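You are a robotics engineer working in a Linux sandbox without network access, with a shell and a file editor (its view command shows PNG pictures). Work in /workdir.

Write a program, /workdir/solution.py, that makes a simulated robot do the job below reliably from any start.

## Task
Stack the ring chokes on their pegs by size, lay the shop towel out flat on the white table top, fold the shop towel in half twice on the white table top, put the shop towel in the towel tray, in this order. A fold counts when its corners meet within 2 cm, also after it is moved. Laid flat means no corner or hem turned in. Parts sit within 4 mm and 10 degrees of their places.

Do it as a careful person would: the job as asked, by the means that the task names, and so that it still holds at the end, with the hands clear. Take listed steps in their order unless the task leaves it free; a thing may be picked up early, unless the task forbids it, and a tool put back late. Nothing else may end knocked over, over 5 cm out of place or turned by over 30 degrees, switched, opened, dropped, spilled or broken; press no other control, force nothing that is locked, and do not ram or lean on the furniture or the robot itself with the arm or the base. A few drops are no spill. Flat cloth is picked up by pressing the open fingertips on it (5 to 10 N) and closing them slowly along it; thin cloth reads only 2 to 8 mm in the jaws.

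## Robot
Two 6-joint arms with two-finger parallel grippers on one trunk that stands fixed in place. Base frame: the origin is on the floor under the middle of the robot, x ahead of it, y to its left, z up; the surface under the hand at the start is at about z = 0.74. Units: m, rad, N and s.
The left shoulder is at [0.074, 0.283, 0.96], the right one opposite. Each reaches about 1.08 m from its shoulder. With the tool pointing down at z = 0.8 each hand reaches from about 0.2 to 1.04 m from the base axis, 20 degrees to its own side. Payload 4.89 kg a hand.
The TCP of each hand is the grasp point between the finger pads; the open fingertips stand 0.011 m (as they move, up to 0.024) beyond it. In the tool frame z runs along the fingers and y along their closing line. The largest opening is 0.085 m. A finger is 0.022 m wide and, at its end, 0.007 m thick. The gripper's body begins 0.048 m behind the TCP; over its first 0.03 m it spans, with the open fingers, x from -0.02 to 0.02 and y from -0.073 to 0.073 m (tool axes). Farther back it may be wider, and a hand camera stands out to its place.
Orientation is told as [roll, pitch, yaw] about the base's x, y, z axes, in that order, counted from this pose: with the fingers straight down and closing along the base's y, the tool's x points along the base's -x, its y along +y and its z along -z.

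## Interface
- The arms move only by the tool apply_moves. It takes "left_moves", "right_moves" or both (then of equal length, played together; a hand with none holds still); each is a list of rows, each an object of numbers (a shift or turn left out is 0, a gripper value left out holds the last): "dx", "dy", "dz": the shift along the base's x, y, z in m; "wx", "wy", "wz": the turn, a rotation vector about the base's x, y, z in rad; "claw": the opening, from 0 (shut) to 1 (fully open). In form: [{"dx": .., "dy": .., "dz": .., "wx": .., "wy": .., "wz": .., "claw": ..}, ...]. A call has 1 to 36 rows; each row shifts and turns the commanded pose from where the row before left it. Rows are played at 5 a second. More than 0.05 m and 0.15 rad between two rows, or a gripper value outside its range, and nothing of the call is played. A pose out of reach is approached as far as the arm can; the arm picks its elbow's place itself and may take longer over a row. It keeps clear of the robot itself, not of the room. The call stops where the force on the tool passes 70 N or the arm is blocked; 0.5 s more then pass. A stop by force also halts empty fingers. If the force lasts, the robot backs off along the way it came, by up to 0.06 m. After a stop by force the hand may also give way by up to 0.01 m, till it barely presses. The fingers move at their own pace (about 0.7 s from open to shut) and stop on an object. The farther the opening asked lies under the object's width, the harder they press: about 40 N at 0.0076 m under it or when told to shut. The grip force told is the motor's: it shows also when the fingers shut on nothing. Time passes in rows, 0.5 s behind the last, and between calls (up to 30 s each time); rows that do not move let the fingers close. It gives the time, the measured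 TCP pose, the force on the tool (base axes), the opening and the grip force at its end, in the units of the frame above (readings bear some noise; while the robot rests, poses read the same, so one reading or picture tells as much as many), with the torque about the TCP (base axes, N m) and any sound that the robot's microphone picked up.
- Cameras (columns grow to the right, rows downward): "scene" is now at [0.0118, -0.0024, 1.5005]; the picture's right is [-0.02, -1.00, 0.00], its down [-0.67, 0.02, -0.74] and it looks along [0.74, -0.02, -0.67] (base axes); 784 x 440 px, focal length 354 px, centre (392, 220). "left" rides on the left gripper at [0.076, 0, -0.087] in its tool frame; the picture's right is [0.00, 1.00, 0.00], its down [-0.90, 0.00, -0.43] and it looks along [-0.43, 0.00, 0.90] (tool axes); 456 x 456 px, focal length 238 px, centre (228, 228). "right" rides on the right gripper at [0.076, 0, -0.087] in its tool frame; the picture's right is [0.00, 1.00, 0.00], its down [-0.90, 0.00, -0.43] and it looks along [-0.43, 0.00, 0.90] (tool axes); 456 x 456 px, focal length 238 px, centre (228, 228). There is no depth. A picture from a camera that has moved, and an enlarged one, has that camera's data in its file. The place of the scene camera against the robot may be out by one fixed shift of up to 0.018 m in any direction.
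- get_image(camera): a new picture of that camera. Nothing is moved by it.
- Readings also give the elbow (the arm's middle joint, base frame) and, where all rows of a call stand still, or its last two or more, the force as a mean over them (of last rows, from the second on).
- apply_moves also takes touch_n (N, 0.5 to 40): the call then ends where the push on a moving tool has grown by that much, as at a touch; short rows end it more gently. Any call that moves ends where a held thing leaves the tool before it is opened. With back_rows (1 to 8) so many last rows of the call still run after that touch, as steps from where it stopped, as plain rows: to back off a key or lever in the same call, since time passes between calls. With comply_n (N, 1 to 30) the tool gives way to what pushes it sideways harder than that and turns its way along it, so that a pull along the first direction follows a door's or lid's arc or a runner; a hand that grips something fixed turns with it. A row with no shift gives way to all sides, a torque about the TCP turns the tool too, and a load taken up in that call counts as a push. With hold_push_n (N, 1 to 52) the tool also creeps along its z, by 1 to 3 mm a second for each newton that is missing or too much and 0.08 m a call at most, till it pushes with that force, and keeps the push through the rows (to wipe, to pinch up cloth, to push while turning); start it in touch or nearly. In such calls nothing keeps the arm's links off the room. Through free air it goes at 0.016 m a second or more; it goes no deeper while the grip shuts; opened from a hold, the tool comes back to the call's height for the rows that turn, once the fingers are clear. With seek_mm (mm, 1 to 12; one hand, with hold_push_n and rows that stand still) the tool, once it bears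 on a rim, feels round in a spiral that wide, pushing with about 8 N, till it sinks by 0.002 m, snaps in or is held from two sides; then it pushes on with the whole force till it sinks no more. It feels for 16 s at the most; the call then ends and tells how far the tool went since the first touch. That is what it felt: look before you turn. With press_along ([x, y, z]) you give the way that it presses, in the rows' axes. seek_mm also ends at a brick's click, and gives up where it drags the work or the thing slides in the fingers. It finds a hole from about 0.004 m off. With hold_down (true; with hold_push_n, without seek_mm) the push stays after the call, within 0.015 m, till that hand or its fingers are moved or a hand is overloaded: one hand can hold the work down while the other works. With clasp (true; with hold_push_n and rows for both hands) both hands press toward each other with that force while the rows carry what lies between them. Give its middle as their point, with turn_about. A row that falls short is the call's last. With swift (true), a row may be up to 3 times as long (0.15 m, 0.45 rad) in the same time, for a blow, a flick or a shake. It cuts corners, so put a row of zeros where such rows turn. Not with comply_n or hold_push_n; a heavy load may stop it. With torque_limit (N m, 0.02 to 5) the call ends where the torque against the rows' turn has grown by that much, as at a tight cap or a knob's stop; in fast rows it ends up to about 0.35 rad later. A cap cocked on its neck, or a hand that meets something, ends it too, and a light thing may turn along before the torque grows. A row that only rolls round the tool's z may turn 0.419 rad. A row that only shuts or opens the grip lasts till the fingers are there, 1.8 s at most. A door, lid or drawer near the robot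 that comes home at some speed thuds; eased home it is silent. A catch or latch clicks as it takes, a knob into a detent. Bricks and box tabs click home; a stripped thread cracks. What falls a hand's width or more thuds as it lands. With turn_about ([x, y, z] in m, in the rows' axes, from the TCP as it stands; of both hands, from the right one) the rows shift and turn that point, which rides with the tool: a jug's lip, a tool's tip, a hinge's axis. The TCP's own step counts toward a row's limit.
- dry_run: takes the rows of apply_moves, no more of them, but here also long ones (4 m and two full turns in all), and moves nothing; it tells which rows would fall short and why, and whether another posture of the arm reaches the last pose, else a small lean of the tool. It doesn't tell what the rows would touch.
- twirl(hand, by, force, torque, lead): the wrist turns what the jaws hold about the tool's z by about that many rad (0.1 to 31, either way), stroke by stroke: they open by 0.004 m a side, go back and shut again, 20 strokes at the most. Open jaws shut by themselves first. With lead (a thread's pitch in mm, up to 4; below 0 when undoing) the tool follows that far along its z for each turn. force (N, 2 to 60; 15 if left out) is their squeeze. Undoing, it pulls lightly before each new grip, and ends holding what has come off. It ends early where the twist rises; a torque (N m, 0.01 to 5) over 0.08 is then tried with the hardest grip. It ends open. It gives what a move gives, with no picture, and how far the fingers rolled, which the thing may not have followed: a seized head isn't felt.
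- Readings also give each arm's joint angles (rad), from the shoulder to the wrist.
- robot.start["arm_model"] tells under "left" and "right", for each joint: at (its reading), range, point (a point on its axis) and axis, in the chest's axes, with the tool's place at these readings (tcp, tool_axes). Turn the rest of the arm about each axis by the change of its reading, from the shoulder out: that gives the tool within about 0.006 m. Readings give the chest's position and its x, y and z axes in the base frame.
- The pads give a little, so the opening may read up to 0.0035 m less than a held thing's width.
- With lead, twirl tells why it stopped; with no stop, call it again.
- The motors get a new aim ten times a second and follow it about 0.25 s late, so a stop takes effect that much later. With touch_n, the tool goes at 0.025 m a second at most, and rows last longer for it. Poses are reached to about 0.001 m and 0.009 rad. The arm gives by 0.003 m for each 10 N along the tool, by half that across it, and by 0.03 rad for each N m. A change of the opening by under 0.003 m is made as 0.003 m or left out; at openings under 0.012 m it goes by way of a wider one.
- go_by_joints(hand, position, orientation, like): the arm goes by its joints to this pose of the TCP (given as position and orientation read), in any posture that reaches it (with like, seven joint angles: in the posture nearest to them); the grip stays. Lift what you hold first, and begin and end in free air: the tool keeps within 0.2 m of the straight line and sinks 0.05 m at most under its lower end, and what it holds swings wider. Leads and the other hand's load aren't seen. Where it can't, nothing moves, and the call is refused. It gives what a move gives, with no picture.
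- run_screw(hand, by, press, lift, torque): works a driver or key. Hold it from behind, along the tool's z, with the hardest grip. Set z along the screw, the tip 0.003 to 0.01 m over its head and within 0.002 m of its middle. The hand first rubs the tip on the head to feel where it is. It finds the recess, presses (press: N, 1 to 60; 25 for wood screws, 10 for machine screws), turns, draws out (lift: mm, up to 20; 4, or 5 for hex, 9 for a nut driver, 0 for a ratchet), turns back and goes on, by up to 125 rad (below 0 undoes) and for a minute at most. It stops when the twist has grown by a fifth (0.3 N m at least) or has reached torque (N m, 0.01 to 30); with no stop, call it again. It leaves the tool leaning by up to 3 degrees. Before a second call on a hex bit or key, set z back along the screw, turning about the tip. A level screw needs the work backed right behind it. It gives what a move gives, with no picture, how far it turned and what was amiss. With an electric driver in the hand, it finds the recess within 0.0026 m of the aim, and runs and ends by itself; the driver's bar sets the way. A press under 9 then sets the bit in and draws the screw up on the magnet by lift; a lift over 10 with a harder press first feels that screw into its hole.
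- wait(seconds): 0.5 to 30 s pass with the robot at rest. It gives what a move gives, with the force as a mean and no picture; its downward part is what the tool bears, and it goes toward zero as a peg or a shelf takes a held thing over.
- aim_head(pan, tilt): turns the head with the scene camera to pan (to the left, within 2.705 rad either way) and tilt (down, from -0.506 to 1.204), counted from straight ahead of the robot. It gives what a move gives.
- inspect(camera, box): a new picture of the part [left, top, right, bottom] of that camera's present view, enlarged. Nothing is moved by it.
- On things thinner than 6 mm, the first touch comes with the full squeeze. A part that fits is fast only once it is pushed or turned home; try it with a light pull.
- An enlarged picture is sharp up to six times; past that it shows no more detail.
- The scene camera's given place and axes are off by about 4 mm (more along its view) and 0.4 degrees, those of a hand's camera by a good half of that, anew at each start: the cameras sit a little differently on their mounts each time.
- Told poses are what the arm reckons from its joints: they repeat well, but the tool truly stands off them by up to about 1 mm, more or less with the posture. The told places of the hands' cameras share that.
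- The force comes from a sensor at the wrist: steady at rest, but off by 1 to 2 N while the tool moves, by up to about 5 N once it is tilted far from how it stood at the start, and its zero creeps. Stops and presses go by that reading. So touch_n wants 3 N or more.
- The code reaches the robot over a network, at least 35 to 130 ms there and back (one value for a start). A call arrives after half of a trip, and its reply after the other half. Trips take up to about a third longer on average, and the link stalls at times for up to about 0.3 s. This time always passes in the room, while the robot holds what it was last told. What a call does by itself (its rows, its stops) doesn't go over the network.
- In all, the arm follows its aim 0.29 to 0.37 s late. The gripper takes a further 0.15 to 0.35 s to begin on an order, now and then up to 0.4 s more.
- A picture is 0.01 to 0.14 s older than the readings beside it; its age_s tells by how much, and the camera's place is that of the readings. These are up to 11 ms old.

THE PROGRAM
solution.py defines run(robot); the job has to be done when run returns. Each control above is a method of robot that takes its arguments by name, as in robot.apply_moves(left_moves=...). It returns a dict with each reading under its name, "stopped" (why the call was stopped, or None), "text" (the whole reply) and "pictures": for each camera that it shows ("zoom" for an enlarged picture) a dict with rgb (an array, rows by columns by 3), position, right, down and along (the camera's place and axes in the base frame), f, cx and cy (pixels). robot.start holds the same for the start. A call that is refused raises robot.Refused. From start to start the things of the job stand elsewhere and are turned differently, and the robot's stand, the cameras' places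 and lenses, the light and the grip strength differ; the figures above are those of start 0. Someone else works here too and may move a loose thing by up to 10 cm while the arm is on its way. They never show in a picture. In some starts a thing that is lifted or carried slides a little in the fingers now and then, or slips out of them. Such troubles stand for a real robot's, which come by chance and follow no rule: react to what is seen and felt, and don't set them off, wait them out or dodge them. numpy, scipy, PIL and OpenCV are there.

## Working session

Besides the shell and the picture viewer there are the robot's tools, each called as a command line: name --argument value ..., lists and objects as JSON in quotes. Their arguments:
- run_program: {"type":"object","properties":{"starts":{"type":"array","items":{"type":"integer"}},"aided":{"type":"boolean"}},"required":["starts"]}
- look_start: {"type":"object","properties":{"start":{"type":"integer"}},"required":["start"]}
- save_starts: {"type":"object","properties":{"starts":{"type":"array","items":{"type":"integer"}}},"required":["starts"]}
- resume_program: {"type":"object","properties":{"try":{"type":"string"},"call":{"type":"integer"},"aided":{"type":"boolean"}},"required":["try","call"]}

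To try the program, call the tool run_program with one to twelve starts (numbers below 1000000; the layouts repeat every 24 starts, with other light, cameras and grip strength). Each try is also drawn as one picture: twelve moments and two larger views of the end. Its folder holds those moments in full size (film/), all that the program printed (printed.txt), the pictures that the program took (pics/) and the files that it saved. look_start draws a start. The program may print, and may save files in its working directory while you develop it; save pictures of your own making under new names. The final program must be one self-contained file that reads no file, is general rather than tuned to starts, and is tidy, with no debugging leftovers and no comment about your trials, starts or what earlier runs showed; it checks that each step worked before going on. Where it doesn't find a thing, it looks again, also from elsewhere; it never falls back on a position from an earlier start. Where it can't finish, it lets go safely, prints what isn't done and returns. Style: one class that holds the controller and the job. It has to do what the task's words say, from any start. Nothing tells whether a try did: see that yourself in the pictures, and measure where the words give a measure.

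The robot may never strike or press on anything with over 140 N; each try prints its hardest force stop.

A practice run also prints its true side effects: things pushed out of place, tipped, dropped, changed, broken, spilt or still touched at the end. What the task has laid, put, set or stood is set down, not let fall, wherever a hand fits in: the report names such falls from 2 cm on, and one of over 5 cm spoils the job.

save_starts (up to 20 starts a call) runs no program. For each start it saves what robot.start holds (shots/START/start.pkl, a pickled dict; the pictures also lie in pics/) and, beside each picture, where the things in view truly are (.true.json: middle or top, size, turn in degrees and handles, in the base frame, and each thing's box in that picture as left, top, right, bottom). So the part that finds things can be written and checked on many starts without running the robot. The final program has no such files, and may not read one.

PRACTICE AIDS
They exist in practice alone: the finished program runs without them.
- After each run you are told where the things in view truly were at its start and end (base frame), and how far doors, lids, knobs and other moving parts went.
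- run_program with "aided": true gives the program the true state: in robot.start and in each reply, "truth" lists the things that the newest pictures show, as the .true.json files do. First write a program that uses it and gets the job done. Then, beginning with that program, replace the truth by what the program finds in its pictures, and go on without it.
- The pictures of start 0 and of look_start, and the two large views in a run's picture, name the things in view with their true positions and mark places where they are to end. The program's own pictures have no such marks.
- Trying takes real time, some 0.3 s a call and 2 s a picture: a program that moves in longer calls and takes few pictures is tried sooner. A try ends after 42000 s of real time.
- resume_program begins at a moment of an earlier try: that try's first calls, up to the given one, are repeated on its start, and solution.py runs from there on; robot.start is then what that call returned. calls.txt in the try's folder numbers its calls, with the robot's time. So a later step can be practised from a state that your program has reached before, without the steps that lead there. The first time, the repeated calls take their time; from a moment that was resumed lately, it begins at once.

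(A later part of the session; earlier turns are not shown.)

run_program --starts '[0,1,2,3,4,5,6,8]' --aided true

```text
start 0: the program ran to its end; ended at 245 s after 126 calls; force stops 3, the hardest at 84 N; side effects: none; picture: runs/016_start0/film.png
truly, at the start (base frame, m): large ring choke middle [0.66, 0.425, 0.749], turned 59.0 degrees; large ring choke middle [0.755, 0.327, 0.749], turned -101.0 degrees; large ring choke middle [0.776, 0.099, 0.749], turned -94.0 degrees; medium ring choke middle [0.668, 0.302, 0.748], turned -71.0 degrees; medium ring choke middle [0.684, 0.082, 0.748], turned -166.0 degrees; medium ring choke middle [0.979, 0.407, 0.748], turned 124.0 degrees; small ring choke middle [0.643, 0.179, 0.746], turned -84.0 degrees; small ring choke middle [0.78, 0.436, 0.746], turned -174.0 degrees; small ring choke middle [0.809, 0.217, 0.746], turned -11.0 degrees; shop towel middle [0.862, -0.163, 0.746], its own corners [[0.658, -0.142, 0.741], [0.777, -0.345, 0.741], [1.069, -0.196, 0.741], [0.963, -0.005, 0.741]], 46% lying open; white table top top [0.89, -0.13, 0.74], turned -90.0 degrees; towel tray top [0.795, -0.535, 0.744], turned -90.0 degrees
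truly, at the end (base frame, m): large ring choke middle [0.66, 0.425, 0.749], turned 59.0 degrees; large ring choke middle [0.755, 0.327, 0.749], turned -101.0 degrees; large ring choke middle [0.87, 0.478, 0.749], turned -91.0 degrees; medium ring choke middle [0.668, 0.302, 0.748], turned -71.0 degrees; medium ring choke middle [0.63, 0.361, 0.748], turned -163.0 degrees; medium ring choke middle [0.979, 0.407, 0.748], turned 124.0 degrees; small ring choke middle [0.643, 0.179, 0.746], turned -84.0 degrees; small ring choke middle [0.78, 0.436, 0.746], turned -174.0 degrees; small ring choke middle [0.809, 0.217, 0.746], turned -11.0 degrees; shop towel middle [0.737, -0.104, 0.741], its own corners [[0.609, 0.054, 0.744], [0.58, -0.334, 0.735], [0.931, -0.31, 0.741], [0.889, 0.04, 0.741]], 89% lying open; white table top top [0.89, -0.13, 0.74], turned -90.0 degrees; towel tray top [0.795, -0.535, 0.744], turned -90.0 degrees; towel tray middle [0.795, -0.535, 0.757], turned -90.0 degrees
ERR the shop towel could not be slid to the table's edge

start 1: the program ran to its end; ended at 294 s after 156 calls; force stops 4, the hardest at 78 N; side effects: none; picture: runs/016_start1/film.png
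truly, at the start (base frame, m): large ring choke middle [0.63, 0.366, 0.749], turned -155.0 degrees; large ring choke middle [0.758, 0.3, 0.749], turned -113.0 degrees; large ring choke middle [0.874, 0.083, 0.749], turned 127.0 degrees; medium ring choke middle [0.66, 0.263, 0.748], turned 169.0 degrees; medium ring choke middle [0.788, 0.036, 0.748], turned -74.0 degrees; medium ring choke middle [0.912, 0.418, 0.748], turned 142.0 degrees; small ring choke middle [0.708, 0.035, 0.746], turned -167.0 degrees; small ring choke middle [0.785, 0.432, 0.746], turned 108.0 degrees; small ring choke middle [0.762, 0.222, 0.746], turned -146.0 degrees; shop towel middle [0.813, -0.123, 0.747], its own corners [[0.66, 0.015, 0.741], [0.637, -0.218, 0.741], [0.959, -0.277, 0.741], [0.988, -0.056, 0.741]], 45% lying open; white table top top [0.89, -0.13, 0.74], turned -90.0 degrees; towel tray top [0.795, -0.535, 0.744], turned -90.0 degrees
truly, at the end (base frame, m): large ring choke middle [0.63, 0.366, 0.749], turned -155.0 degrees; large ring choke middle [0.758, 0.3, 0.749], turned -113.0 degrees; large ring choke middle [0.629, 0.48, 0.749], turned 126.0 degrees; medium ring choke middle [0.66, 0.263, 0.748], turned 169.0 degrees; medium ring choke middle [0.87, 0.479, 0.748], turned -75.0 degrees; medium ring choke middle [0.912, 0.418, 0.748], turned 142.0 degrees; small ring choke middle [0.69, 0.419, 0.746], turned -161.0 degrees; small ring choke middle [0.785, 0.432, 0.746], turned 108.0 degrees; small ring choke middle [0.762, 0.222, 0.746], turned -146.0 degrees; shop towel middle [0.692, -0.297, 0.745], its own corners [[0.59, -0.359, 0.636], [0.791, -0.399, 0.742], [0.858, -0.153, 0.741], [0.646, -0.174, 0.741]], 37% lying open; white table top top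 [0.89, -0.13, 0.74], turned -90.0 degrees; towel tray top [0.795, -0.535, 0.744], turned -90.0 degrees; towel tray middle [0.795, -0.535, 0.757], turned -90.0 degrees
ERR the folded towel could not be slid to the table's edge

start 2: the program ran to its end; ended at 283 s after 142 calls; force stops 4, the hardest at 78 N; side effects: none; picture: runs/016_start2/film.png
truly, at the start (base frame, m): large ring choke middle [0.67, 0.418, 0.749], turned -149.0 degrees; large ring choke middle [0.725, 0.254, 0.749], turned -30.0 degrees; large ring choke middle [0.836, 0.14, 0.749], turned -113.0 degrees; medium ring choke middle [0.663, 0.341, 0.748], turned 97.0 degrees; medium ring choke middle [0.78, 0.046, 0.748], turned -114.0 degrees; medium ring choke middle [0.827, 0.349, 0.748], turned 35.0 degrees; small ring choke middle [0.633, 0.065, 0.746], turned -54.0 degrees; small ring choke middle [0.818, 0.426, 0.746], turned 112.0 degrees; small ring choke middle [0.76, 0.177, 0.746], turned -42.0 degrees; shop towel middle [0.798, -0.127, 0.746], its own corners [[0.622, -0.022, 0.741], [0.644, -0.256, 0.741], [0.972, -0.247, 0.742], [0.957, -0.028, 0.741]], 45% lying open; white table top top [0.89, -0.13, 0.74], turned -90.0 degrees; towel tray top [0.795, -0.535, 0.744], turned -90.0 degrees; towel tray middle [0.795, -0.535, 0.757], turned -90.0 degrees
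truly, at the end (base frame, m): large ring choke middle [0.67, 0.418, 0.749], turned -149.0 degrees; large ring choke middle [0.725, 0.254, 0.749], turned -30.0 degrees; large ring choke middle [0.63, 0.481, 0.749], turned -111.0 degrees; medium ring choke middle [0.663, 0.341, 0.748], turned 97.0 degrees; medium ring choke middle [0.75, 0.48, 0.748], turned -115.0 degrees; medium ring choke middle [0.827, 0.349, 0.748], turned 35.0 degrees; small ring choke middle [0.87, 0.48, 0.746], turned -54.0 degrees; small ring choke middle [0.818, 0.426, 0.746], turned 112.0 degrees; small ring choke middle [0.76, 0.177, 0.746], turned -42.0 degrees; shop towel middle [0.678, -0.289, 0.747], its own corners [[0.583, -0.34, 0.63], [0.829, -0.392, 0.742], [0.829, -0.164, 0.741], [0.643, -0.162, 0.741]], 37% lying open; white table top top [0.89, -0.13, 0.74], turned -90.0 degrees; towel tray top [0.795, -0.535, 0.744], turned -90.0 degrees; towel tray middle [0.795, -0.535, 0.757], turned -90.0 degrees
ERR the folded towel could not be slid to the table's edge

start 3: the program ran to its end; ended at 72 s after 36 calls; force stops 0; side effects: none; picture: runs/016_start3/film.png
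truly, at the start (base frame, m): large ring choke middle [0.65, 0.452, 0.749], turned 166.0 degrees; large ring choke middle [0.82, 0.327, 0.749], turned -83.0 degrees; large ring choke middle [0.739, 0.07, 0.749], turned -51.0 degrees; medium ring choke middle [0.647, 0.37, 0.748], turned -44.0 degrees; medium ring choke middle [0.746, 0.186, 0.748], turned -67.0 degrees; medium ring choke middle [0.829, 0.411, 0.748], turned 34.0 degrees; small ring choke middle [0.651, 0.132, 0.746], turned -77.0 degrees; small ring choke middle [0.737, 0.292, 0.746], turned -118.0 degrees; small ring choke middle [0.814, 0.231, 0.746], turned -66.0 degrees; shop towel middle [0.901, -0.111, 0.746], its own corners [[0.751, 0.03, 0.741], [0.721, -0.201, 0.741], [1.046, -0.26, 0.741], [1.077, -0.047, 0.741]], 45% lying open; white table top top [0.89, -0.13, 0.74], turned -90.0 degrees; towel tray top [0.795, -0.535, 0.744], turned -90.0 degrees
truly, at the end (base frame, m): large ring choke middle [0.65, 0.452, 0.749], turned 166.0 degrees; large ring choke middle [0.82, 0.327, 0.749], turned -83.0 degrees; large ring choke middle [0.751, 0.481, 0.749], turned -55.0 degrees; medium ring choke middle [0.669, 0.289, 0.748], turned -45.0 degrees; medium ring choke middle [0.746, 0.186, 0.748], turned -67.0 degrees; medium ring choke middle [0.829, 0.411, 0.748], turned 34.0 degrees; small ring choke middle [0.87, 0.481, 0.746], turned -78.0 degrees; small ring choke middle [0.737, 0.292, 0.746], turned -118.0 degrees; small ring choke middle [0.814, 0.231, 0.746], turned -66.0 degrees; shop towel middle [0.901, -0.111, 0.746], its own corners [[0.751, 0.03, 0.741], [0.721, -0.201, 0.741], [1.046, -0.26, 0.741], [1.077, -0.047, 0.741]], 45% lying open; white table top top [0.89,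 -0.13, 0.74], turned -90.0 degrees; towel tray top [0.795, -0.535, 0.744], turned -90.0 degrees; towel tray middle [0.795, -0.535, 0.757], turned -90.0 degrees
ERR the table's edge was not felt where it was seen

start 4: the program ran to its end; ended at 233 s after 128 calls; force stops 4, the hardest at 83 N; side effects: none; picture: runs/016_start4/film.png
truly, at the start (base frame, m): large ring choke middle [0.645, 0.464, 0.749], turned -91.0 degrees; large ring choke middle [0.804, 0.404, 0.749], turned 80.0 degrees; large ring choke middle [0.718, 0.059, 0.749], turned -81.0 degrees; medium ring choke middle [0.73, 0.287, 0.748], turned -63.0 degrees; medium ring choke middle [0.845, 0.065, 0.748], turned -87.0 degrees; medium ring choke middle [1.008, 0.353, 0.748], turned 151.0 degrees; small ring choke middle [0.792, 0.152, 0.746], turned -79.0 degrees; small ring choke middle [0.828, 0.323, 0.746], turned 46.0 degrees; small ring choke middle [0.776, 0.222, 0.746], turned -97.0 degrees; shop towel middle [0.836, -0.093, 0.746], its own corners [[0.644, -0.02, 0.741], [0.707, -0.248, 0.741], [1.028, -0.18, 0.741], [0.975, 0.033, 0.741]], 46% lying open; white table top top [0.89, -0.13, 0.74], turned -90.0 degrees; towel tray top [0.795, -0.535, 0.744], turned -90.0 degrees; towel tray middle [0.795, -0.535, 0.757], turned -90.0 degrees
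truly, at the end (base frame, m): large ring choke middle [0.645, 0.464, 0.749], turned -91.0 degrees; large ring choke middle [0.804, 0.404, 0.749], turned 80.0 degrees; large ring choke middle [0.751, 0.479, 0.749], turned -83.0 degrees; medium ring choke middle [0.73, 0.287, 0.748], turned -63.0 degrees; medium ring choke middle [0.87, 0.48, 0.748], turned -90.0 degrees; medium ring choke middle [1.008, 0.353, 0.748], turned 151.0 degrees; small ring choke middle [0.929, 0.421, 0.746], turned -81.0 degrees; small ring choke middle [0.828, 0.323, 0.746], turned 46.0 degrees; small ring choke middle [0.776, 0.222, 0.746], turned -97.0 degrees; shop towel middle [0.722, -0.282, 0.748], its own corners [[0.586, -0.301, 0.651], [0.79, -0.398, 0.743], [0.89, -0.14, 0.741], [0.705, -0.185, 0.741]], 37% lying open; white table top top [0.89, -0.13, 0.74], turned -90.0 degrees; towel tray top [0.795, -0.535, 0.744], turned -90.0 degrees; towel tray middle [0.795, -0.535, 0.757], turned -90.0 degrees
ERR the folded towel could not be slid to the table's edge

start 5: the program ran to its end; ended at 295 s after 150 calls; force stops 3, the hardest at 83 N; side effects: none; picture: runs/016_start5/film.png
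truly, at the start (base frame, m): large ring choke middle [0.659, 0.383, 0.749], turned -88.0 degrees; large ring choke middle [0.747, 0.268, 0.749], turned -85.0 degrees; large ring choke middle [0.819, 0.127, 0.749], turned -131.0 degrees; medium ring choke middle [0.65, 0.274, 0.748], turned -107.0 degrees; medium ring choke middle [0.723, 0.09, 0.748], turned 102.0 degrees; medium ring choke middle [0.829, 0.376, 0.748], turned 36.0 degrees; small ring choke middle [0.647, 0.165, 0.746], turned 93.0 degrees; small ring choke middle [0.753, 0.394, 0.746], turned 5.0 degrees; small ring choke middle [0.844, 0.305, 0.746], turned -35.0 degrees; shop towel middle [0.848, -0.108, 0.747], its own corners [[0.674, 0.0, 0.741], [0.693, -0.236, 0.741], [1.019, -0.232, 0.743], [1.008, -0.011, 0.741]], 45% lying open; white table top top [0.89, -0.13, 0.74], turned -90.0 degrees; towel tray top [0.795, -0.535, 0.744], turned -90.0 degrees
truly, at the end (base frame, m): large ring choke middle [0.659, 0.383, 0.749], turned -88.0 degrees; large ring choke middle [0.747, 0.268, 0.749], turned -85.0 degrees; large ring choke middle [0.63, 0.479, 0.749], turned -128.0 degrees; medium ring choke middle [0.65, 0.274, 0.748], turned -107.0 degrees; medium ring choke middle [0.751, 0.481, 0.748], turned 100.0 degrees; medium ring choke middle [0.829, 0.376, 0.748], turned 36.0 degrees; small ring choke middle [0.871, 0.48, 0.746], turned 88.0 degrees; small ring choke middle [0.753, 0.394, 0.746], turned 5.0 degrees; small ring choke middle [0.844, 0.305, 0.746], turned -35.0 degrees; shop towel middle [0.713, -0.309, 0.748], its own corners [[0.662, -0.194, 0.749], [0.861, -0.207, 0.741], [0.836, -0.191, 0.741], [0.673, -0.239, 0.757]], 35% lying open; white table top top [0.89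, -0.13, 0.74], turned -90.0 degrees; towel tray top [0.795, -0.535, 0.744], turned -90.0 degrees; towel tray middle [0.795, -0.535, 0.757], turned -90.0 degrees
ERR the folded towel could not be slid to the table's edge

start 6: the program ran to its end; ended at 370 s after 189 calls; force stops 1, the hardest at 78 N; side effects: none; picture: runs/016_start6/film.png
truly, at the start (base frame, m): large ring choke middle [0.653, 0.364, 0.749], turned 96.0 degrees; large ring choke middle [0.754, 0.308, 0.749], turned 64.0 degrees; large ring choke middle [0.9, 0.084, 0.749], turned -156.0 degrees; medium ring choke middle [0.655, 0.26, 0.748], turned -96.0 degrees; medium ring choke middle [0.749, 0.108, 0.748], turned -80.0 degrees; medium ring choke middle [0.883, 0.42, 0.748], turned 32.0 degrees; small ring choke middle [0.685, 0.093, 0.746], turned -154.0 degrees; small ring choke middle [0.724, 0.41, 0.746], turned 85.0 degrees; small ring choke middle [0.803, 0.183, 0.746], turned -65.0 degrees; shop towel middle [0.85, -0.111, 0.746], its own corners [[0.681, 0.006, 0.741], [0.689, -0.232, 0.741], [1.016, -0.24, 0.741], [1.014, -0.023, 0.741]], 45% lying open; white table top top [0.89, -0.13, 0.74], turned -90.0 degrees; towel tray top [0.795, -0.535, 0.744], turned -90.0 degrees
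truly, at the end (base frame, m): large ring choke middle [0.653, 0.364, 0.749], turned 96.0 degrees; large ring choke middle [0.754, 0.308, 0.749], turned 64.0 degrees; large ring choke middle [0.63, 0.479, 0.749], turned -158.0 degrees; medium ring choke middle [0.655, 0.26, 0.748], turned -96.0 degrees; medium ring choke middle [0.749, 0.48, 0.748], turned -82.0 degrees; medium ring choke middle [0.883, 0.42, 0.748], turned 32.0 degrees; small ring choke middle [0.931, 0.478, 0.746], turned -157.0 degrees; small ring choke middle [0.724, 0.41, 0.746], turned 85.0 degrees; small ring choke middle [0.803, 0.183, 0.746], turned -65.0 degrees; shop towel middle [0.785, -0.451, 0.754], its own corners [[0.67, -0.618, 0.745], [0.692, -0.341, 0.743], [0.676, -0.365, 0.741], [0.739, -0.533, 0.757]], 37% lying open; white table top top [0.89, -0.13, 0.74], turned -90.0 degrees; towel tray top [0.795, -0.535, 0.744], turned -90.0 degrees; towel tray middle [0.795, -0.535, 0.757], turned -90.0 degrees

start 8: the program ran to its end; ended at 146 s after 74 calls; force stops 0; side effects: none; picture: runs/016_start8/film.png
truly, at the start (base frame, m): large ring choke middle [0.728, 0.455, 0.749], turned 13.0 degrees; large ring choke middle [0.705, 0.231, 0.749], turned -48.0 degrees; large ring choke middle [0.743, 0.03, 0.749], turned -52.0 degrees; medium ring choke middle [0.622, 0.201, 0.748], turned 9.0 degrees; medium ring choke middle [0.825, 0.13, 0.748], turned -72.0 degrees; medium ring choke middle [0.832, 0.31, 0.748], turned -9.0 degrees; small ring choke middle [0.711, 0.111, 0.746], turned 103.0 degrees; small ring choke middle [0.681, 0.367, 0.746], turned -5.0 degrees; small ring choke middle [0.828, 0.239, 0.746], turned 20.0 degrees; shop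 towel middle [0.877, -0.164, 0.746], its own corners [[0.681, -0.103, 0.741], [0.758, -0.327, 0.741], [1.074, -0.239, 0.742], [1.007, -0.031, 0.741]], 45% lying open; white table top top [0.89, -0.13, 0.74], turned -90.0 degrees; towel tray top [0.795, -0.535, 0.744], turned -90.0 degrees
truly, at the end (base frame, m): large ring choke middle [0.728, 0.455, 0.749], turned 13.0 degrees; large ring choke middle [0.705, 0.231, 0.749], turned -48.0 degrees; large ring choke middle [0.63, 0.48, 0.749], turned -54.0 degrees; medium ring choke middle [0.622, 0.201, 0.748], turned 9.0 degrees; medium ring choke middle [0.81, 0.481, 0.748], turned -71.0 degrees; medium ring choke middle [0.832, 0.31, 0.748], turned -9.0 degrees; small ring choke middle [0.93, 0.479, 0.746], turned 102.0 degrees; small ring choke middle [0.681, 0.367, 0.746], turned -5.0 degrees; small ring choke middle [0.828, 0.239, 0.746], turned 20.0 degrees; shop towel middle [0.742, -0.142, 0.745], its own corners [[0.568, -0.027, 0.734], [0.579, -0.258, 0.739], [0.913, -0.249, 0.741], [0.91, -0.099, 0.741]], 48% lying open; white table top top [0.89, -0.13, 0.74], turned -90.0 degrees; towel tray top [0.795, -0.535, 0.744], turned -90.0 degrees; towel tray middle [0.795, -0.535, 0.757], turned -90.0 degrees
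ERR the shop towel could not be slid to the table's edge
```

```bash
cd /workdir && for s in 0 1 2 3; do echo "== $s"; cut -c1-260 runs/016_start$s/log.txt; done
```

```text
== 0
{'passes': 2, 'h': 0.01, 'w': 0.05}
  felt 0.5972239744477307 0.5877500000000001 [ 3.8  1.9 -0.7]
edge 0.5877500000000001 -0.12749999284744262 [ 0.784 -0.531] [0.166 0.141] t76 n38  181.6898844242096
  ends [ 657. -137.  756. -319.] open 0.46 true-seen [[0,-27,0],[4,-3,0],[-13,9,0],[-8,-8,0]]
  press t86 n43 l:w0.0 [686,-124,742] lean0.00 r:w0.0 [789,-302,742] lean0.01 [4.5, 4.4]
  ends [ 568.  -29.  570. -234.] open 0.48 true-seen [[-13,-24,-6],[6,-6,-1],[-7,31,0],[-16,-36,0]]
  take t108 n57 l:w2.4 [598,-28,751] lean0.99 r:w1.6 [598,-234,751] lean0.98 open 0.48 maxgap 401 [[566,-35,771],[578,-263,758],[913,-235,741],[904,-92,741]]
  taut 0.3838 2.7 -0.1
  taut 0.381 0.3
  hang t128 n65 l:w2.4 [608,62,1105] lean0.01 r:w1.6 [608,-318,1105] lean0.00
  shape [-69.   8. -33.  18.] 0.949 [ 7.  3.  4. 11.] 19 open 0.91 true-seen [[15,-44,2],[3,-1,0],[5,0,0],[5,-27,5]]
  ends [ 613.    8.  628. -336.] open 0.91 true-seen [[15,-44,2],[2,0,0],[5,0,0],[5,-26,5]]
  press t149 n74 l:w0.0 [648,11,742] lean0.00 r:w0.0 [664,-335,741] lean0.00 [5.0, 4.4]
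  ends [ 568.   39.  567. -299.] open 0.9 true-seen [[15,-42,4],[6,-4,-5],[5,0,0],[4,-27,5]]
  take t166 n86 l:w2.4 [591,39,744] lean0.96 r:w11.2 [594,-298,735] lean0.96 open 0.9 maxgap 539 [[926,75,746],[909,-325,741],[560,-321,752],[581,20,751]]
  taut 0.3476 1.5 -0.6
  taut 0.3476 1.6
  hang t179 n93 l:w2.4 [608,46,1105] lean0.00 r:w1.6 [608,-301,1105] lean0.01
  shape [-50.  12. -60. -13.] 0.937 [10.  2.  4.  5.] 15 open 0.89 true-seen [[29,-32,0],[3,-2,0],[4,2,0],[-26,-43,0]]
ERR not flat
  ends [ 643.   62.  615. -298.] open 0.89 true-seen [[29,-33,0],[3,-3,0],[5,2,0],[-26,-44,0]]
  press t200 n102 l:w0.0 [678,60,743] lean0.00 r:w0.0 [650,-300,741] lean0.01 [4.9, 4.9]
  ends [ 562.   55.  566. -303.] open 0.88 true-seen [[35,-27,0],[8,-6,-7],[4,1,0],[-21,-45,0]]
  press t214 n109 l:w0.0 [597,54,744] lean0.00 r:w0.0 [601,-303,741] lean0.00 [4.2, 5.9]
  ends [ 557.   50.  568. -305.] open 0.89 true-seen [[36,-24,0],[6,-7,-6],[4,2,0],[-20,-45,0]]
  press t226 n116 l:w0.0 [592,52,743] lean0.01 r:w0.0 [603,-305,741] lean0.00 [5.3, 5.8]
  ends [ 557.   45.  567. -304.] open 0.89 true-seen [[43,-16,3],[7,-9,-6],[4,1,0],[-21,-45,0]]
  press t239 n123 l:w0.0 [592,47,743] lean0.00 r:w0.0 [602,-301,741] lean0.01 [4.0, 3.9]
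ERR the shop towel could not be slid to the table's edge
end 245.3 1369.8085901737213 126
== 1
   ! 34 stopped in row 7 (left hand): the held thing left the tool; the commanded pose is now the measured one
{'passes': 2, 'h': 0.016, 'w': 0.05, 'deep': 0.008}
  felt 0.5989239744477307 0.59025 [-0.7  1.   1.3]
edge 0.59025 -0.12749999284744262 [ 0.786 -0.53 ] [0.166 0.14 ] t98 n50  252.37830328941345
  ends [ 662.   10.  639. -191.] open 0.45 true-seen [[-17,-23,0],[-3,-5,0],[-13,-2,0],[-15,-13,0]]
  press t109 n55 l:w0.0 [698,6,743] lean0.00 r:w0.0 [674,-193,743] lean0.00 [5.0, 5.1]
  ends [ 576.  -26.  575. -228.] open 0.47 true-seen [[-14,-26,-4],[0,-4,0],[-12,19,0],[-20,-37,0]]
  press t123 n62 l:w0.0 [609,-27,743] lean0.00 r:w0.0 [608,-228,743] lean0.00 [5.1, 5.1]
  ends [ 572.  -26.  571. -228.] open 0.47 true-seen [[-8,-27,-11],[0,-4,0],[-13,19,0],[-21,-38,0]]
  take t140 n74 l:w32.8 [606,-26,728] lean0.95 r:w34.4 [607,-228,729] lean0.95 open 0.47 maxgap 396 [[574,-30,731],[578,-254,744],[913,-235,741],[913,-88,741]]
  shape [-205.   11. -251.   20.] 0.509 [14. 13.  2.  0.] 25 open 0.47 true-seen [[-4,-21,-12],[8,-9,-14],[-13,20,0],[-21,-38,0]]
  ends [ 574.  -24.  567. -233.] open 0.47 true-seen [[-3,-22,-12],[5,-7,-14],[-13,20,0],[-20,-39,0]]
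  take t158 n86 l:w32.8 [606,-24,728] lean0.95 r:w34.9 [606,-233,729] lean0.94 open 0.47 maxgap 396 [[574,-24,731],[585,-260,730],[910,-233,741],[912,-88,741]]
  shape [-199.    8. -251.   22.] 0.515 [12. 11.  1.  0.] 26 open 0.48 true-seen [[-3,-22,-13],[6,-7,-14],[-13,22,0],[-20,-38,0]]
ERR not flat
  ends [ 574.  -18.  564. -231.] open 0.48 true-seen [[-9,-25,-13],[10,-11,-14],[-13,22,0],[-20,-38,0]]
  press t172 n93 l:w0.0 [609,-20,743] lean0.00 r:w0.0 [600,-234,743] lean0.01 [4.2, 4.2]
  ends [ 571.  -21.  566. -233.] open 0.47 true-seen [[-9,-25,-14],[6,-8,-11],[-13,22,0],[-21,-38,0]]
  take t190 n105 l:w32.3 [606,-21,728] lean0.96 r:w34.0 [605,-233,729] lean0.94 open 0.47 maxgap 393 [[576,-24,730],[584,-261,730],[909,-232,741],[911,-88,741]]
  ends [ 571.  -19.  564. -232.] open 0.48 true-seen [[-6,-25,-14],[10,-10,-14],[-14,22,0],[-21,-38,0]]
  press t204 n111 l:w0.0 [607,-21,743] lean0.00 r:w0.0 [599,-233,743] lean0.01 [5.5, 4.8]
  ends [ 571.  -20.  567. -234.] open 0.47 true-seen [[-6,-26,-13],[5,-8,-11],[-13,22,0],[-22,-37,0]]
  take t221 n123 l:w31.9 [605,-20,728] lean0.95 r:w33.6 [605,-234,729] lean0.94 open 0.48 maxgap 394 [[576,-22,730],[583,-261,730],[909,-232,741],[910,-88,741]]
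F1 t228 n127  open 0.47 maxgap 398 [[571,-21,726],[579,-262,726],[908,-232,741],[910,-88,741]] top 0.762
  end [751. -23.] 1.605 open 0.47 maxgap 398 [[571,-21,726],[579,-262,726],[908,-232,741],[910,-88,741]] [[574, 4], [568, -252], [919, -253], [928, -50]]
  press t236 n131 r:w85.3 [747,-137,730] lean0.00 [2.1]
  end [ 585. -200.] 0.435 open 0.38 maxgap 299 [[599,-249,656],[700,-399,742],[891,-185,743],[698,-125,741]] [[658, -109], [512, -290], [700, -406], [900, -192]]
  press t257 n139 r:w85.3 [693,-249,730] lean0.00 [4.5]
  end [ 585. -290.] -0.017 open 0.37 maxgap 340 [[584,-357,637],[792,-399,742],[864,-164,741],[652,-165,741]] [[608, -165], [561, -415], [802, -405], [869, -167]]
  press t275 n146 r:w85.3 [711,-288,730] lean0.00 [4.5]
  end [ 554. -246.] 0.152 open 0.38 maxgap 337 [[587,-362,632],[791,-399,743],[863,-168,741],[646,-157,741]] [[603, -155], [504, -338], [801, -400], [872, -179]]
  press t288 n153 r:w85.7 [695,-268,730] lean0.00 [5.6]
ERR the folded towel could not be slid to the table's edge
end 293.8 1319.9000260829926 156
== 2
{'passes': 2, 'h': 0.007, 'w': 0.05, 'deep': 0.015}
  felt 0.5983239744477307 0.59125 [-0.3 -0.5 -0.7]
edge 0.59125 -0.12450001657009126 [ 0.787 -0.523] [0.165 0.139] t91 n43  217.9229621887207
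  ends [ 625.  -19.  641. -226.] open 0.45 true-seen [[-14,-25,0],[-3,-8,0],[-11,-1,1],[-10,-14,0]]
  press t102 n48 l:w0.0 [660,-18,742] lean0.00 r:w0.0 [675,-222,742] lean0.01 [5.4, 4.8]
  ends [ 571.  -23.  575. -226.] open 0.48 true-seen [[-14,-25,-4],[0,-8,-1],[-9,24,0],[-16,-38,0]]
  take t121 n60 l:w43.6 [608,-23,731] lean0.95 r:w44.8 [609,-226,733] lean0.95 open 0.48 maxgap 398 [[570,-26,737],[583,-256,740],[916,-222,741],[918,-72,741]]
   ! 61 left hand out of reach, approached as far as the arm can: row 1 (row 1: the arm can't take that pose from this posture; short by 0.0 m and 0.052 rad)
   ! 61 right hand out of reach, approached as far as the arm can: row 1 (row 1: the arm can't take that pose from this posture; short by 0.0 m and 0.052 rad)
  shape [-205.    2. -242.   12.] 0.508 [ 7.  7. 14.  0.] 23 open 0.48 true-seen [[-13,-26,-5],[2,-10,-3],[-8,25,0],[-15,-38,0]]
  ends [ 577.  -21.  573. -227.] open 0.48 true-seen [[-13,-26,-5],[2,-11,-3],[-7,26,0],[-15,-39,0]]
  press t136 n67 l:w0.0 [613,-22,742] lean0.00 r:w0.0 [607,-227,742] lean0.00 [4.8, 5.4]
  ends [ 564.  -22.  572. -228.] open 0.48 true-seen [[-9,-27,-10],[0,-8,-2],[-8,25,0],[-16,-40,0]]
  press t150 n74 l:w0.0 [599,-22,742] lean0.00 r:w0.0 [607,-227,742] lean0.01 [5.2, 5.3]
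  ends [ 575.  -24.  573. -227.] open 0.48 true-seen [[-10,-25,-6],[0,-10,-2],[-9,24,0],[-17,-39,0]]
  take t169 n86 l:w42.8 [608,-24,731] lean0.95 r:w44.0 [609,-228,732] lean0.94 open 0.48 maxgap 397 [[570,-27,735],[583,-259,739],[916,-222,741],[915,-74,741]]
   ! 87 right hand out of reach, approached as far as the arm can: row 1 (row 1: the arm can't take that pose from this posture; short by 0.0 m and 0.052 rad)
  shape [-217.   12. -241.   13.] 0.512 [ 7. 18. 13.  0.] 23 open 0.48 true-seen [[-9,-25,-9],[13,-23,-3],[-8,25,0],[-15,-41,0]]
ERR not flat
  ends [ 573.  -21.  572. -227.] open 0.48 true-seen [[-9,-24,-9],[2,-11,-3],[-8,25,0],[-16,-41,0]]
   ! 95 stopped in row 6 (left hand): the held thing left the tool; the commanded pose is now the measured one
  take t187 n98 l:w31.6 [604,-21,727] lean0.94 r:w31.6 [603,-227,728] lean0.92 open 0.49 maxgap 399 [[570,-24,734],[582,-260,742],[916,-222,741],[915,-74,741]]
  ends [ 572.  -20.  570. -229.] open 0.49 true-seen [[-8,-26,-10],[1,-10,-2],[-8,25,0],[-18,-38,0]]
  take t205 n109 l:w44.0 [609,-19,731] lean0.95 r:w45.6 [609,-228,733] lean0.93 open 0.49 maxgap 398 [[571,-24,733],[584,-260,739],[916,-222,741],[915,-74,741]]
F1 t214 n113  open 0.49 maxgap 399 [[571,-22,731],[582,-261,736],[916,-222,741],[915,-74,741]] top 0.763
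  end [753. -17.] 1.603 open 0.49 maxgap 399 [[571,-22,731],[582,-261,736],[916,-222,741],[915,-74,741]] [[577, 0], [569, -245], [921, -246], [929, -34]]
  press t223 n117 r:w85.2 [749,-131,730] lean0.01 [2.5]
  end [ 589. -202.] 0.352 open 0.4 maxgap 298 [[598,-247,650],[747,-399,741],[886,-169,741],[693,-114,741]] [[655, -99], [524, -306], [754, -400], [893, -177]]
  press t244 n125 r:w85.2 [707,-245,730] lean0.00 [5.8]
  end [ 588. -266.] 0.011 open 0.39 maxgap 325 [[583,-333,634],[834,-396,749],[850,-148,741],[652,-156,741]] [[613, -148], [563, -384], [846, -387], [856, -151]]
  press t263 n132 r:w85.2 [720,-268,729] lean0.00 [5.4]
  end [ 585. -270.] -0.001 open 0.38 maxgap 314 [[581,-335,632],[830,-393,744],[840,-158,741],[645,-160,741]] [[604, -152], [566, -388], [840, -383], [841, -157]]
  press t276 n139 r:w85.6 [713,-270,728] lean0.01 [5.5]
ERR the folded towel could not be slid to the table's edge
end 282.5 1165.5332951545715 142
== 3
{'passes': 2, 'h': 0.01, 'w': 0.03, 'sweep': 0.02, 'lean': 1.12}
ERR the table's edge was not felt where it was seen
end 72.3 175.97230052947998 36
```

```bash
cd /workdir && for s in 4 5 6 8; do echo "== $s"; cut -c1-260 runs/016_start$s/log.txt; done
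```

```text
== 4
{'passes': 2, 'h': 0.01, 'w': 0.07, 'push': 8, 'lean': 1.12, 'deep': 0.008}
  felt 0.5996135885415421 0.59225 [ 0.3 -5.3 -0.2]
edge 0.59225 -0.12850000977516174 [ 0.794 -0.532] [0.166 0.14 ] t85 n43  207.13737392425537
  ends [ 647.  -17.  701. -221.] open 0.46 true-seen [[-10,-25,0],[-4,-4,0],[-16,2,0],[-14,-13,0]]
  press t94 n48 l:w0.0 [680,-11,742] lean0.00 r:w0.0 [736,-212,742] lean0.01 [8.9, 6.4]
  ends [ 571.  -30.  568. -232.] open 0.52 true-seen [[-10,-22,-6],[4,-6,-8],[-13,29,0],[-11,-36,0]]
  take t112 n60 l:w30.1 [605,-30,728] lean1.07 r:w28.5 [600,-232,729] lean1.03 open 0.52 maxgap 413 [[568,-30,736],[580,-259,734],[912,-214,741],[916,-18,741]]
  shape [-195.    6. -195.   11.] 0.566 [10.  4. 17.  3.] 27 open 0.53 true-seen [[-8,-25,-11],[1,-5,-6],[-14,28,0],[-11,-36,0]]
  ends [ 569.  -27.  571. -242.] open 0.53 true-seen [[-8,-25,-11],[1,-5,-6],[-13,29,0],[-11,-36,0]]
  take t129 n72 l:w28.5 [601,-28,729] lean1.05 r:w30.4 [605,-243,728] lean1.05 open 0.53 maxgap 415 [[570,-30,731],[585,-269,736],[912,-214,741],[916,-18,741]]
  shape [-193.    7. -196.   11.] 0.567 [10.  4. 17.  2.] 27 open 0.53 true-seen [[-7,-26,-12],[3,-7,-7],[-14,28,0],[-11,-35,0]]
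ERR not flat
  ends [ 569.  -27.  572. -243.] open 0.53 true-seen [[-6,-24,-12],[1,-7,-7],[-14,28,0],[-12,-35,0]]
  take t145 n84 l:w28.2 [600,-26,729] lean1.05 r:w28.2 [600,-243,729] lean1.05 open 0.53 maxgap 416 [[571,-29,730],[585,-270,735],[912,-214,741],[916,-18,741]]
  ends [ 572.  -25.  572. -245.] open 0.53 true-seen [[-7,-25,-13],[1,-5,-7],[-14,28,0],[-11,-35,0]]
  take t162 n95 l:w30.1 [604,-26,728] lean1.06 r:w28.5 [600,-245,729] lean1.03 open 0.53 maxgap 417 [[571,-28,730],[585,-271,735],[912,-214,741],[916,-18,741]]
F1 t169 n99  open 0.54 maxgap 420 [[570,-26,727],[583,-276,735],[912,-214,741],[915,-18,741]] top 0.765
  end [750.   8.] 1.563 open 0.54 maxgap 420 [[570,-26,727],[583,-276,735],[912,-214,741],[915,-18,741]] [[575, -2], [580, -270], [924, -241], [924, 17]]
  press t177 n103 r:w85.8 [751,-124,729] lean0.00 [8.7]
   ! 106 stopped in row 3 (right hand): the held thing left the tool; the commanded pose is now the measured one
  end [ 607. -167.] 0.538 open 0.41 maxgap 326 [[591,-258,661],[733,-392,744],[909,-186,741],[724,-123,741]] [[688, -103], [527, -231], [752, -413], [923, -196]]
  press t197 n111 r:w85.8 [723,-235,729] lean0.00 [7.3]
   ! 113 stopped in row 3 (right hand): the held thing left the tool; the commanded pose is now the measured one
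  end [ 571. -240.] 0.157 open 0.37 maxgap 339 [[589,-323,624],[790,-398,744],[886,-159,741],[672,-181,741]] [[631, -175], [511, -305], [811, -409], [887, -158]]
  press t215 n118 r:w85.8 [709,-261,729] lean0.01 [7.7]
  end [ 534. -321.] -0.124 open 0.36 maxgap 336 [[589,-320,625],[790,-398,744],[883,-158,741],[668,-205,741]] [[510, -281], [557, -362], [812, -408], [882, -157]]
  press t227 n125 r:w86.1 [690,-302,732] lean0.01 [6.9]
ERR the folded towel could not be slid to the table's edge
end 233.3 1076.1630935668945 128
== 5
{'passes': 2, 'h': 0.01, 'w': 0.05, 'push': 3, 'm3': 0.05}
  felt 0.5983239744477307 0.5917500000000001 [ 0.7 -2.5 -0.3]
edge 0.5917500000000001 -0.1265000057220459 [ 0.791 -0.528] [0.167 0.14 ] t86 n43  201.6574764251709
  ends [ 677.    2.  691. -208.] open 0.45 true-seen [[-14,-24,0],[-3,-5,0],[-18,-2,2],[-16,-15,0]]
  press t96 n48 l:w0.0 [711,4,742] lean0.00 r:w0.0 [725,-204,743] lean0.01 [3.7, 2.9]
  ends [ 576.  -30.  566. -220.] open 0.49 true-seen [[-5,-17,-6],[10,-15,-4],[-15,25,0],[-19,-39,0]]
  press t111 n55 l:w0.0 [611,-32,742] lean0.00 r:w0.0 [602,-223,742] lean0.00 [3.1, 3.9]
  ends [ 565.  -27.  574. -221.] open 0.49 true-seen [[-4,-25,-12],[11,-14,-2],[-15,25,0],[-17,-42,0]]
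  press t125 n62 l:w0.0 [601,-26,742] lean0.00 r:w0.0 [609,-219,743] lean0.01 [3.9, 3.6]
  ends [ 568.  -29.  572. -234.] open 0.49 true-seen [[-10,-26,-9],[0,-4,-3],[-16,24,0],[-17,-42,0]]
   ! 71 stopped in row 6 (left hand): the held thing left the tool; the commanded pose is now the measured one
  take t142 n74 l:w2.7 [600,-28,752] lean0.99 r:w2.1 [599,-234,752] lean0.98 open 0.48 maxgap 388 [[576,-33,767],[584,-257,762],[914,-216,741],[916,-57,741]]
  taut 0.3876 2.5 -0.2
  taut 0.3854 0.7
  hang t163 n82 l:w2.7 [612,66,1104] lean0.00 r:w2.1 [612,-319,1105] lean0.00
  shape [-82.   2. -33.  14.] 0.943 [7. 3. 3. 8.] 17 open 0.91 true-seen [[32,-42,2],[-4,-1,0],[-2,-5,0],[3,-28,6]]
  ends [ 613.    3.  635. -329.] open 0.91 true-seen [[30,-45,2],[-4,-1,0],[-1,-5,0],[3,-29,6]]
  press t183 n91 l:w0.0 [647,6,742] lean0.00 r:w0.0 [669,-325,742] lean0.00 [3.6, 2.7]
  ends [ 571.   40.  569. -292.] open 0.91 true-seen [[30,-47,5],[1,-4,-8],[-1,-5,0],[1,-29,6]]
  take t200 n103 l:w2.3 [598,39,756] lean0.99 r:w30.0 [601,-292,729] lean0.94 open 0.91 maxgap 536 [[932,72,747],[914,-326,741],[565,-318,736],[611,14,750]]
  shape [-85.  10. -32.  20.] 0.962 [6. 3. 3. 7.] 16 open 0.92 true-seen [[32,-43,3],[4,-7,-9],[-1,-5,0],[3,-29,6]]
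ERR not flat
  ends [ 568.   42.  569. -293.] open 0.92 true-seen [[24,-49,3],[0,-4,-9],[-2,-5,0],[3,-29,6]]
  take t218 n115 l:w2.3 [598,43,751] lean0.98 r:w2.1 [597,-293,750] lean0.99 open 0.91 maxgap 527 [[930,72,747],[913,-325,741],[573,-316,766],[606,16,749]]
  over t224 n117 l:w2.3 [911,58,753] lean0.03 r:w1.7 [893,-276,752] lean0.00 open 0.46 maxgap 399 [[947,75,748],[903,-322,741],[893,-301,781],[915,33,748]]
F1 t231 n121  open 0.48 maxgap 400 [[948,75,746],[903,-322,741],[929,-307,741],[920,34,742]] top 0.76
  end [858. 105.] 1.618 open 0.48 maxgap 400 [[948,75,746],[903,-322,741],[929,-307,741],[920,34,742]] [[774, 107], [750, -310], [927, -303], [943, 104]]
  press t239 n125 r:w85.3 [849,-100,729] lean0.00 [3.5]
  end [ 615. -202.] 0.223 open 0.44 maxgap 335 [[677,-133,747],[999,-225,741],[985,-198,741],[700,-175,748]] [[648, -124], [581, -281], [996, -378], [985, -197]]
  press t260 n133 r:w85.3 [802,-245,729] lean0.00 [2.9]
  end [ 616. -215.] 0.222 open 0.41 maxgap 274 [[687,-156,749],[954,-218,741],[934,-195,741],[702,-201,755]] [[659, -143], [572, -287], [981, -372], [952, -217]]
  press t274 n140 r:w85.3 [791,-254,730] lean0.00 [3.2]
  end [ 608. -241.] 0.12 open 0.38 maxgap 225 [[680,-178,749],[903,-207,741],[880,-188,741],[692,-224,756]] [[649, -167], [568, -315], [962, -354], [902, -206]]
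  press t288 n147 r:w85.3 [770,-260,729] lean0.01 [3.4]
ERR the folded towel could not be slid to the table's edge
end 294.9 1446.4636719226837 150
== 6
{'passes': 2, 'h': 0.016, 'w': 0.03, 'm3': 0.085, 'lean': 0.9}
  felt 0.5961967074319446 0.59025 [ 0.4  1.4 -0.1]
edge 0.59025 -0.12549998879432678 [ 0.785 -0.525] [0.165 0.139] t87 n43  207.1290843486786
  ends [ 683.    8.  685. -203.] open 0.45 true-seen [[-14,-24,0],[0,-8,0],[-9,1,0],[-14,-14,0]]
  press t97 n48 l:w0.0 [717,9,742] lean0.00 r:w0.0 [718,-200,742] lean0.00 [4.6, 5.0]
  ends [ 571.  -20.  573. -225.] open 0.49 true-seen [[-12,-27,-4],[5,-10,-2],[-6,26,0],[-16,-41,0]]
  take t115 n60 l:w2.7 [596,-20,748] lean0.91 r:w2.0 [596,-225,748] lean0.90 open 0.49 maxgap 392 [[575,-28,764],[585,-255,755],[918,-218,741],[918,-68,741]]
  taut 0.3848 2.2 -0.1
  taut 0.3827 0.9
  hang t135 n68 l:w2.7 [610,66,1105] lean0.00 r:w2.0 [611,-316,1105] lean0.00
  shape [-89.   3.  -4.  16.] 0.981 [3. 3. 3. 4.] 11 open 0.96 true-seen [[57,-37,5],[-1,-5,0],[5,-6,0],[4,1,0]]
  ends [ 611.   -8.  630. -330.] open 0.96 true-seen [[57,-37,5],[0,-6,0],[5,-6,0],[5,0,0]]
  press t154 n77 l:w0.0 [646,-5,742] lean0.01 r:w0.0 [666,-328,741] lean0.01 [4.6, 5.0]
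  ends [ 570.   26.  567. -287.] open 0.96 true-seen [[63,-31,8],[3,-7,-7],[4,-6,0],[5,0,0]]
  take t171 n89 l:w1.6 [596,26,748] lean0.90 r:w2.0 [596,-287,748] lean0.90 open 0.96 maxgap 569 [[932,132,741],[918,-323,741],[573,-310,766],[637,16,745]]
  taut 0.3284 1.7 0.1
  taut 0.3284 1.8
  hang t183 n96 l:w1.6 [610,39,1105] lean0.00 r:w2.0 [611,-289,1106] lean0.00
  shape [-32.   7. -83.  37.] 0.959 [10.  2.  5.  1.] 47 open 0.93 true-seen [[-1,-1,0],[0,-7,0],[5,-4,0],[-77,-40,0]]
ERR not flat
  ends [ 599.   95.  608. -284.] open 0.93 true-seen [[-1,-1,0],[0,-7,0],[4,-5,0],[-77,-41,0]]
  press t202 n105 l:w0.0 [635,95,741] lean0.00 r:w0.0 [643,-283,741] lean0.00 [5.0, 5.1]
  ends [ 569.   65.  568. -310.] open 0.96 true-seen [[3,0,-12],[6,-12,-8],[4,-4,0],[-59,-25,0]]
  take t219 n117 l:w1.6 [596,65,748] lean0.90 r:w2.0 [596,-310,747] lean0.90 open 0.96 maxgap 567 [[571,91,767],[579,-339,760],[928,-349,741],[878,21,741]]
  over t223 n119 l:w1.6 [908,39,758] lean0.03 r:w2.0 [903,-335,758] lean0.01 open 0.49 maxgap 430 [[909,66,789],[902,-364,780],[948,-350,741],[877,21,741]]
F1 t230 n123  open 0.51 maxgap 441 [[940,74,741],[921,-367,743],[948,-350,741],[877,21,741]] top 0.76
  end [845.  82.] 1.547 open 0.51 maxgap 441 [[940,74,741],[921,-367,743],[948,-350,741],[877,21,741]] [[756, 88], [769, -368], [941, -345], [933, 76]]
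  press t239 n127 r:w85.0 [850,-138,729] lean0.00 [5.3]
  end [ 584. -221.] 0.131 open 0.48 maxgap 411 [[615,-137,741],[1019,-213,743],[1006,-187,741],[651,-208,741]] [[613, -135], [555, -306], [1027, -371], [1001, -184]]
  press t258 n134 r:w85.0 [799,-250,729] lean0.01 [5.1]
  end [ 574. -261.] 0.042 open 0.48 maxgap 414 [[593,-177,741],[1005,-215,743],[990,-190,741],[639,-242,741]] [[589, -173], [559, -350], [1026, -372], [985, -187]]
  take t274 n144 r:w4.3 [592,-247,742] lean0.86 open 0.49 maxgap 437 [[572,-178,735],[1007,-219,743],[993,-193,741],[621,-244,741]]
  over t280 n146 r:w3.1 [993,-267,762] lean0.11 open 0.22 maxgap 74 [[955,-203,769],[1009,-220,743],[995,-194,741],[976,-266,749]]
F2 t286 n150  open 0.26 maxgap 100 [[1050,-196,741],[1009,-220,742],[995,-194,741],[976,-264,751]] top 0.785
  end [1028. -284.] 3.137 open 0.26 maxgap 100 [[1050,-196,741],[1009,-220,742],[995,-194,741],[976,-264,751]] [[811, -195], [813, -376], [1017, -376], [1039, -193]]
  press t298 n154 r:w85.0 [920,-285,730] lean0.00 [5.3]
  end [ 553. -215.] 0.011 open 0.26 maxgap 84 [[572,-298,705],[590,-278,741],[603,-304,741],[620,-229,756]] [[558, -154], [547, -276], [799, -310], [804, -125]]
  press t323 n164 r:w85.0 [678,-216,730] lean0.00 [4.5]
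  end [ 566. -211.] 0.02 open 0.28 maxgap 96 [[572,-300,722],[607,-279,742],[619,-305,741],[638,-230,751]] [[573, -136], [558, -287], [817, -309], [818, -124]]
  press t336 n171 r:w85.4 [692,-214,730] lean0.01 [5.0]
  end [ 570. -215.] 0.004 open 0.28 maxgap 100 [[573,-304,728],[611,-282,742],[624,-308,741],[642,-232,751]] [[576, -138], [564, -291], [823, -308], [821, -123]]
  take t352 n181 r:w3.1 [596,-206,748] lean0.90 open 0.28 maxgap 103 [[566,-299,738],[611,-282,742],[624,-308,741],[642,-230,751]]
  hang t359 n183 r:w3.1 [899,-519,1017] lean0.00 open 0.32 maxgap 306 [[853,-601,1035],[692,-341,742],[676,-366,742],[915,-524,976]]
  over t364 n185 r:w3.1 [692,-518,758] lean0.44 open 0.36 maxgap 268 [[665,-608,751],[692,-341,743],[676,-365,741],[739,-531,758]]
END open 0.37 maxgap 278 [[670,-618,745],[692,-341,743],[676,-365,741],[739,-533,757]]
end 369.5 2109.63969540596 189
== 8
{'passes': 2, 'h': 0.01, 'w': 0.05, 'sweep': 0.02, 't3': 0.3, 'deep': 0.008}
  felt 0.5983239744477307 0.5917500000000001 [-2.1  2.4 -1.9]
edge 0.5917500000000001 -0.12549998879432678 [ 0.789 -0.525] [0.165 0.139] t87 n43  208.61248564720154
  ends [ 684.  -99.  748. -296.] open 0.45 true-seen [[-7,-27,0],[-1,-9,0],[-15,1,1],[-10,-14,0]]
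  press t97 n48 l:w0.0 [716,-90,742] lean0.00 r:w0.0 [782,-286,743] lean0.01 [5.9, 4.3]
  ends [ 574.  -27.  577. -231.] open 0.48 true-seen [[-15,-24,-4],[-3,-6,2],[-7,25,0],[-22,-40,0]]
  press t113 n57 l:w0.0 [609,-26,742] lean0.00 r:w0.0 [613,-228,742] lean0.00 [4.4, 5.0]
  ends [ 577.  -31.  572. -227.] open 0.48 true-seen [[-6,-16,-5],[-2,-7,-1],[-9,25,0],[-21,-41,0]]
  press t126 n64 l:w0.0 [612,-32,742] lean0.00 r:w0.0 [608,-227,742] lean0.01 [5.2, 5.3]
  ends [ 566.  -22.  571. -222.] open 0.49 true-seen [[-11,-25,-11],[5,-11,-3],[-8,25,0],[-22,-39,0]]
  press t139 n71 l:w0.0 [601,-21,742] lean0.01 r:w0.0 [606,-221,742] lean0.00 [5.2, 5.5]
ERR the shop towel could not be slid to the table's edge
end 145.7 516.132616519928 74
```

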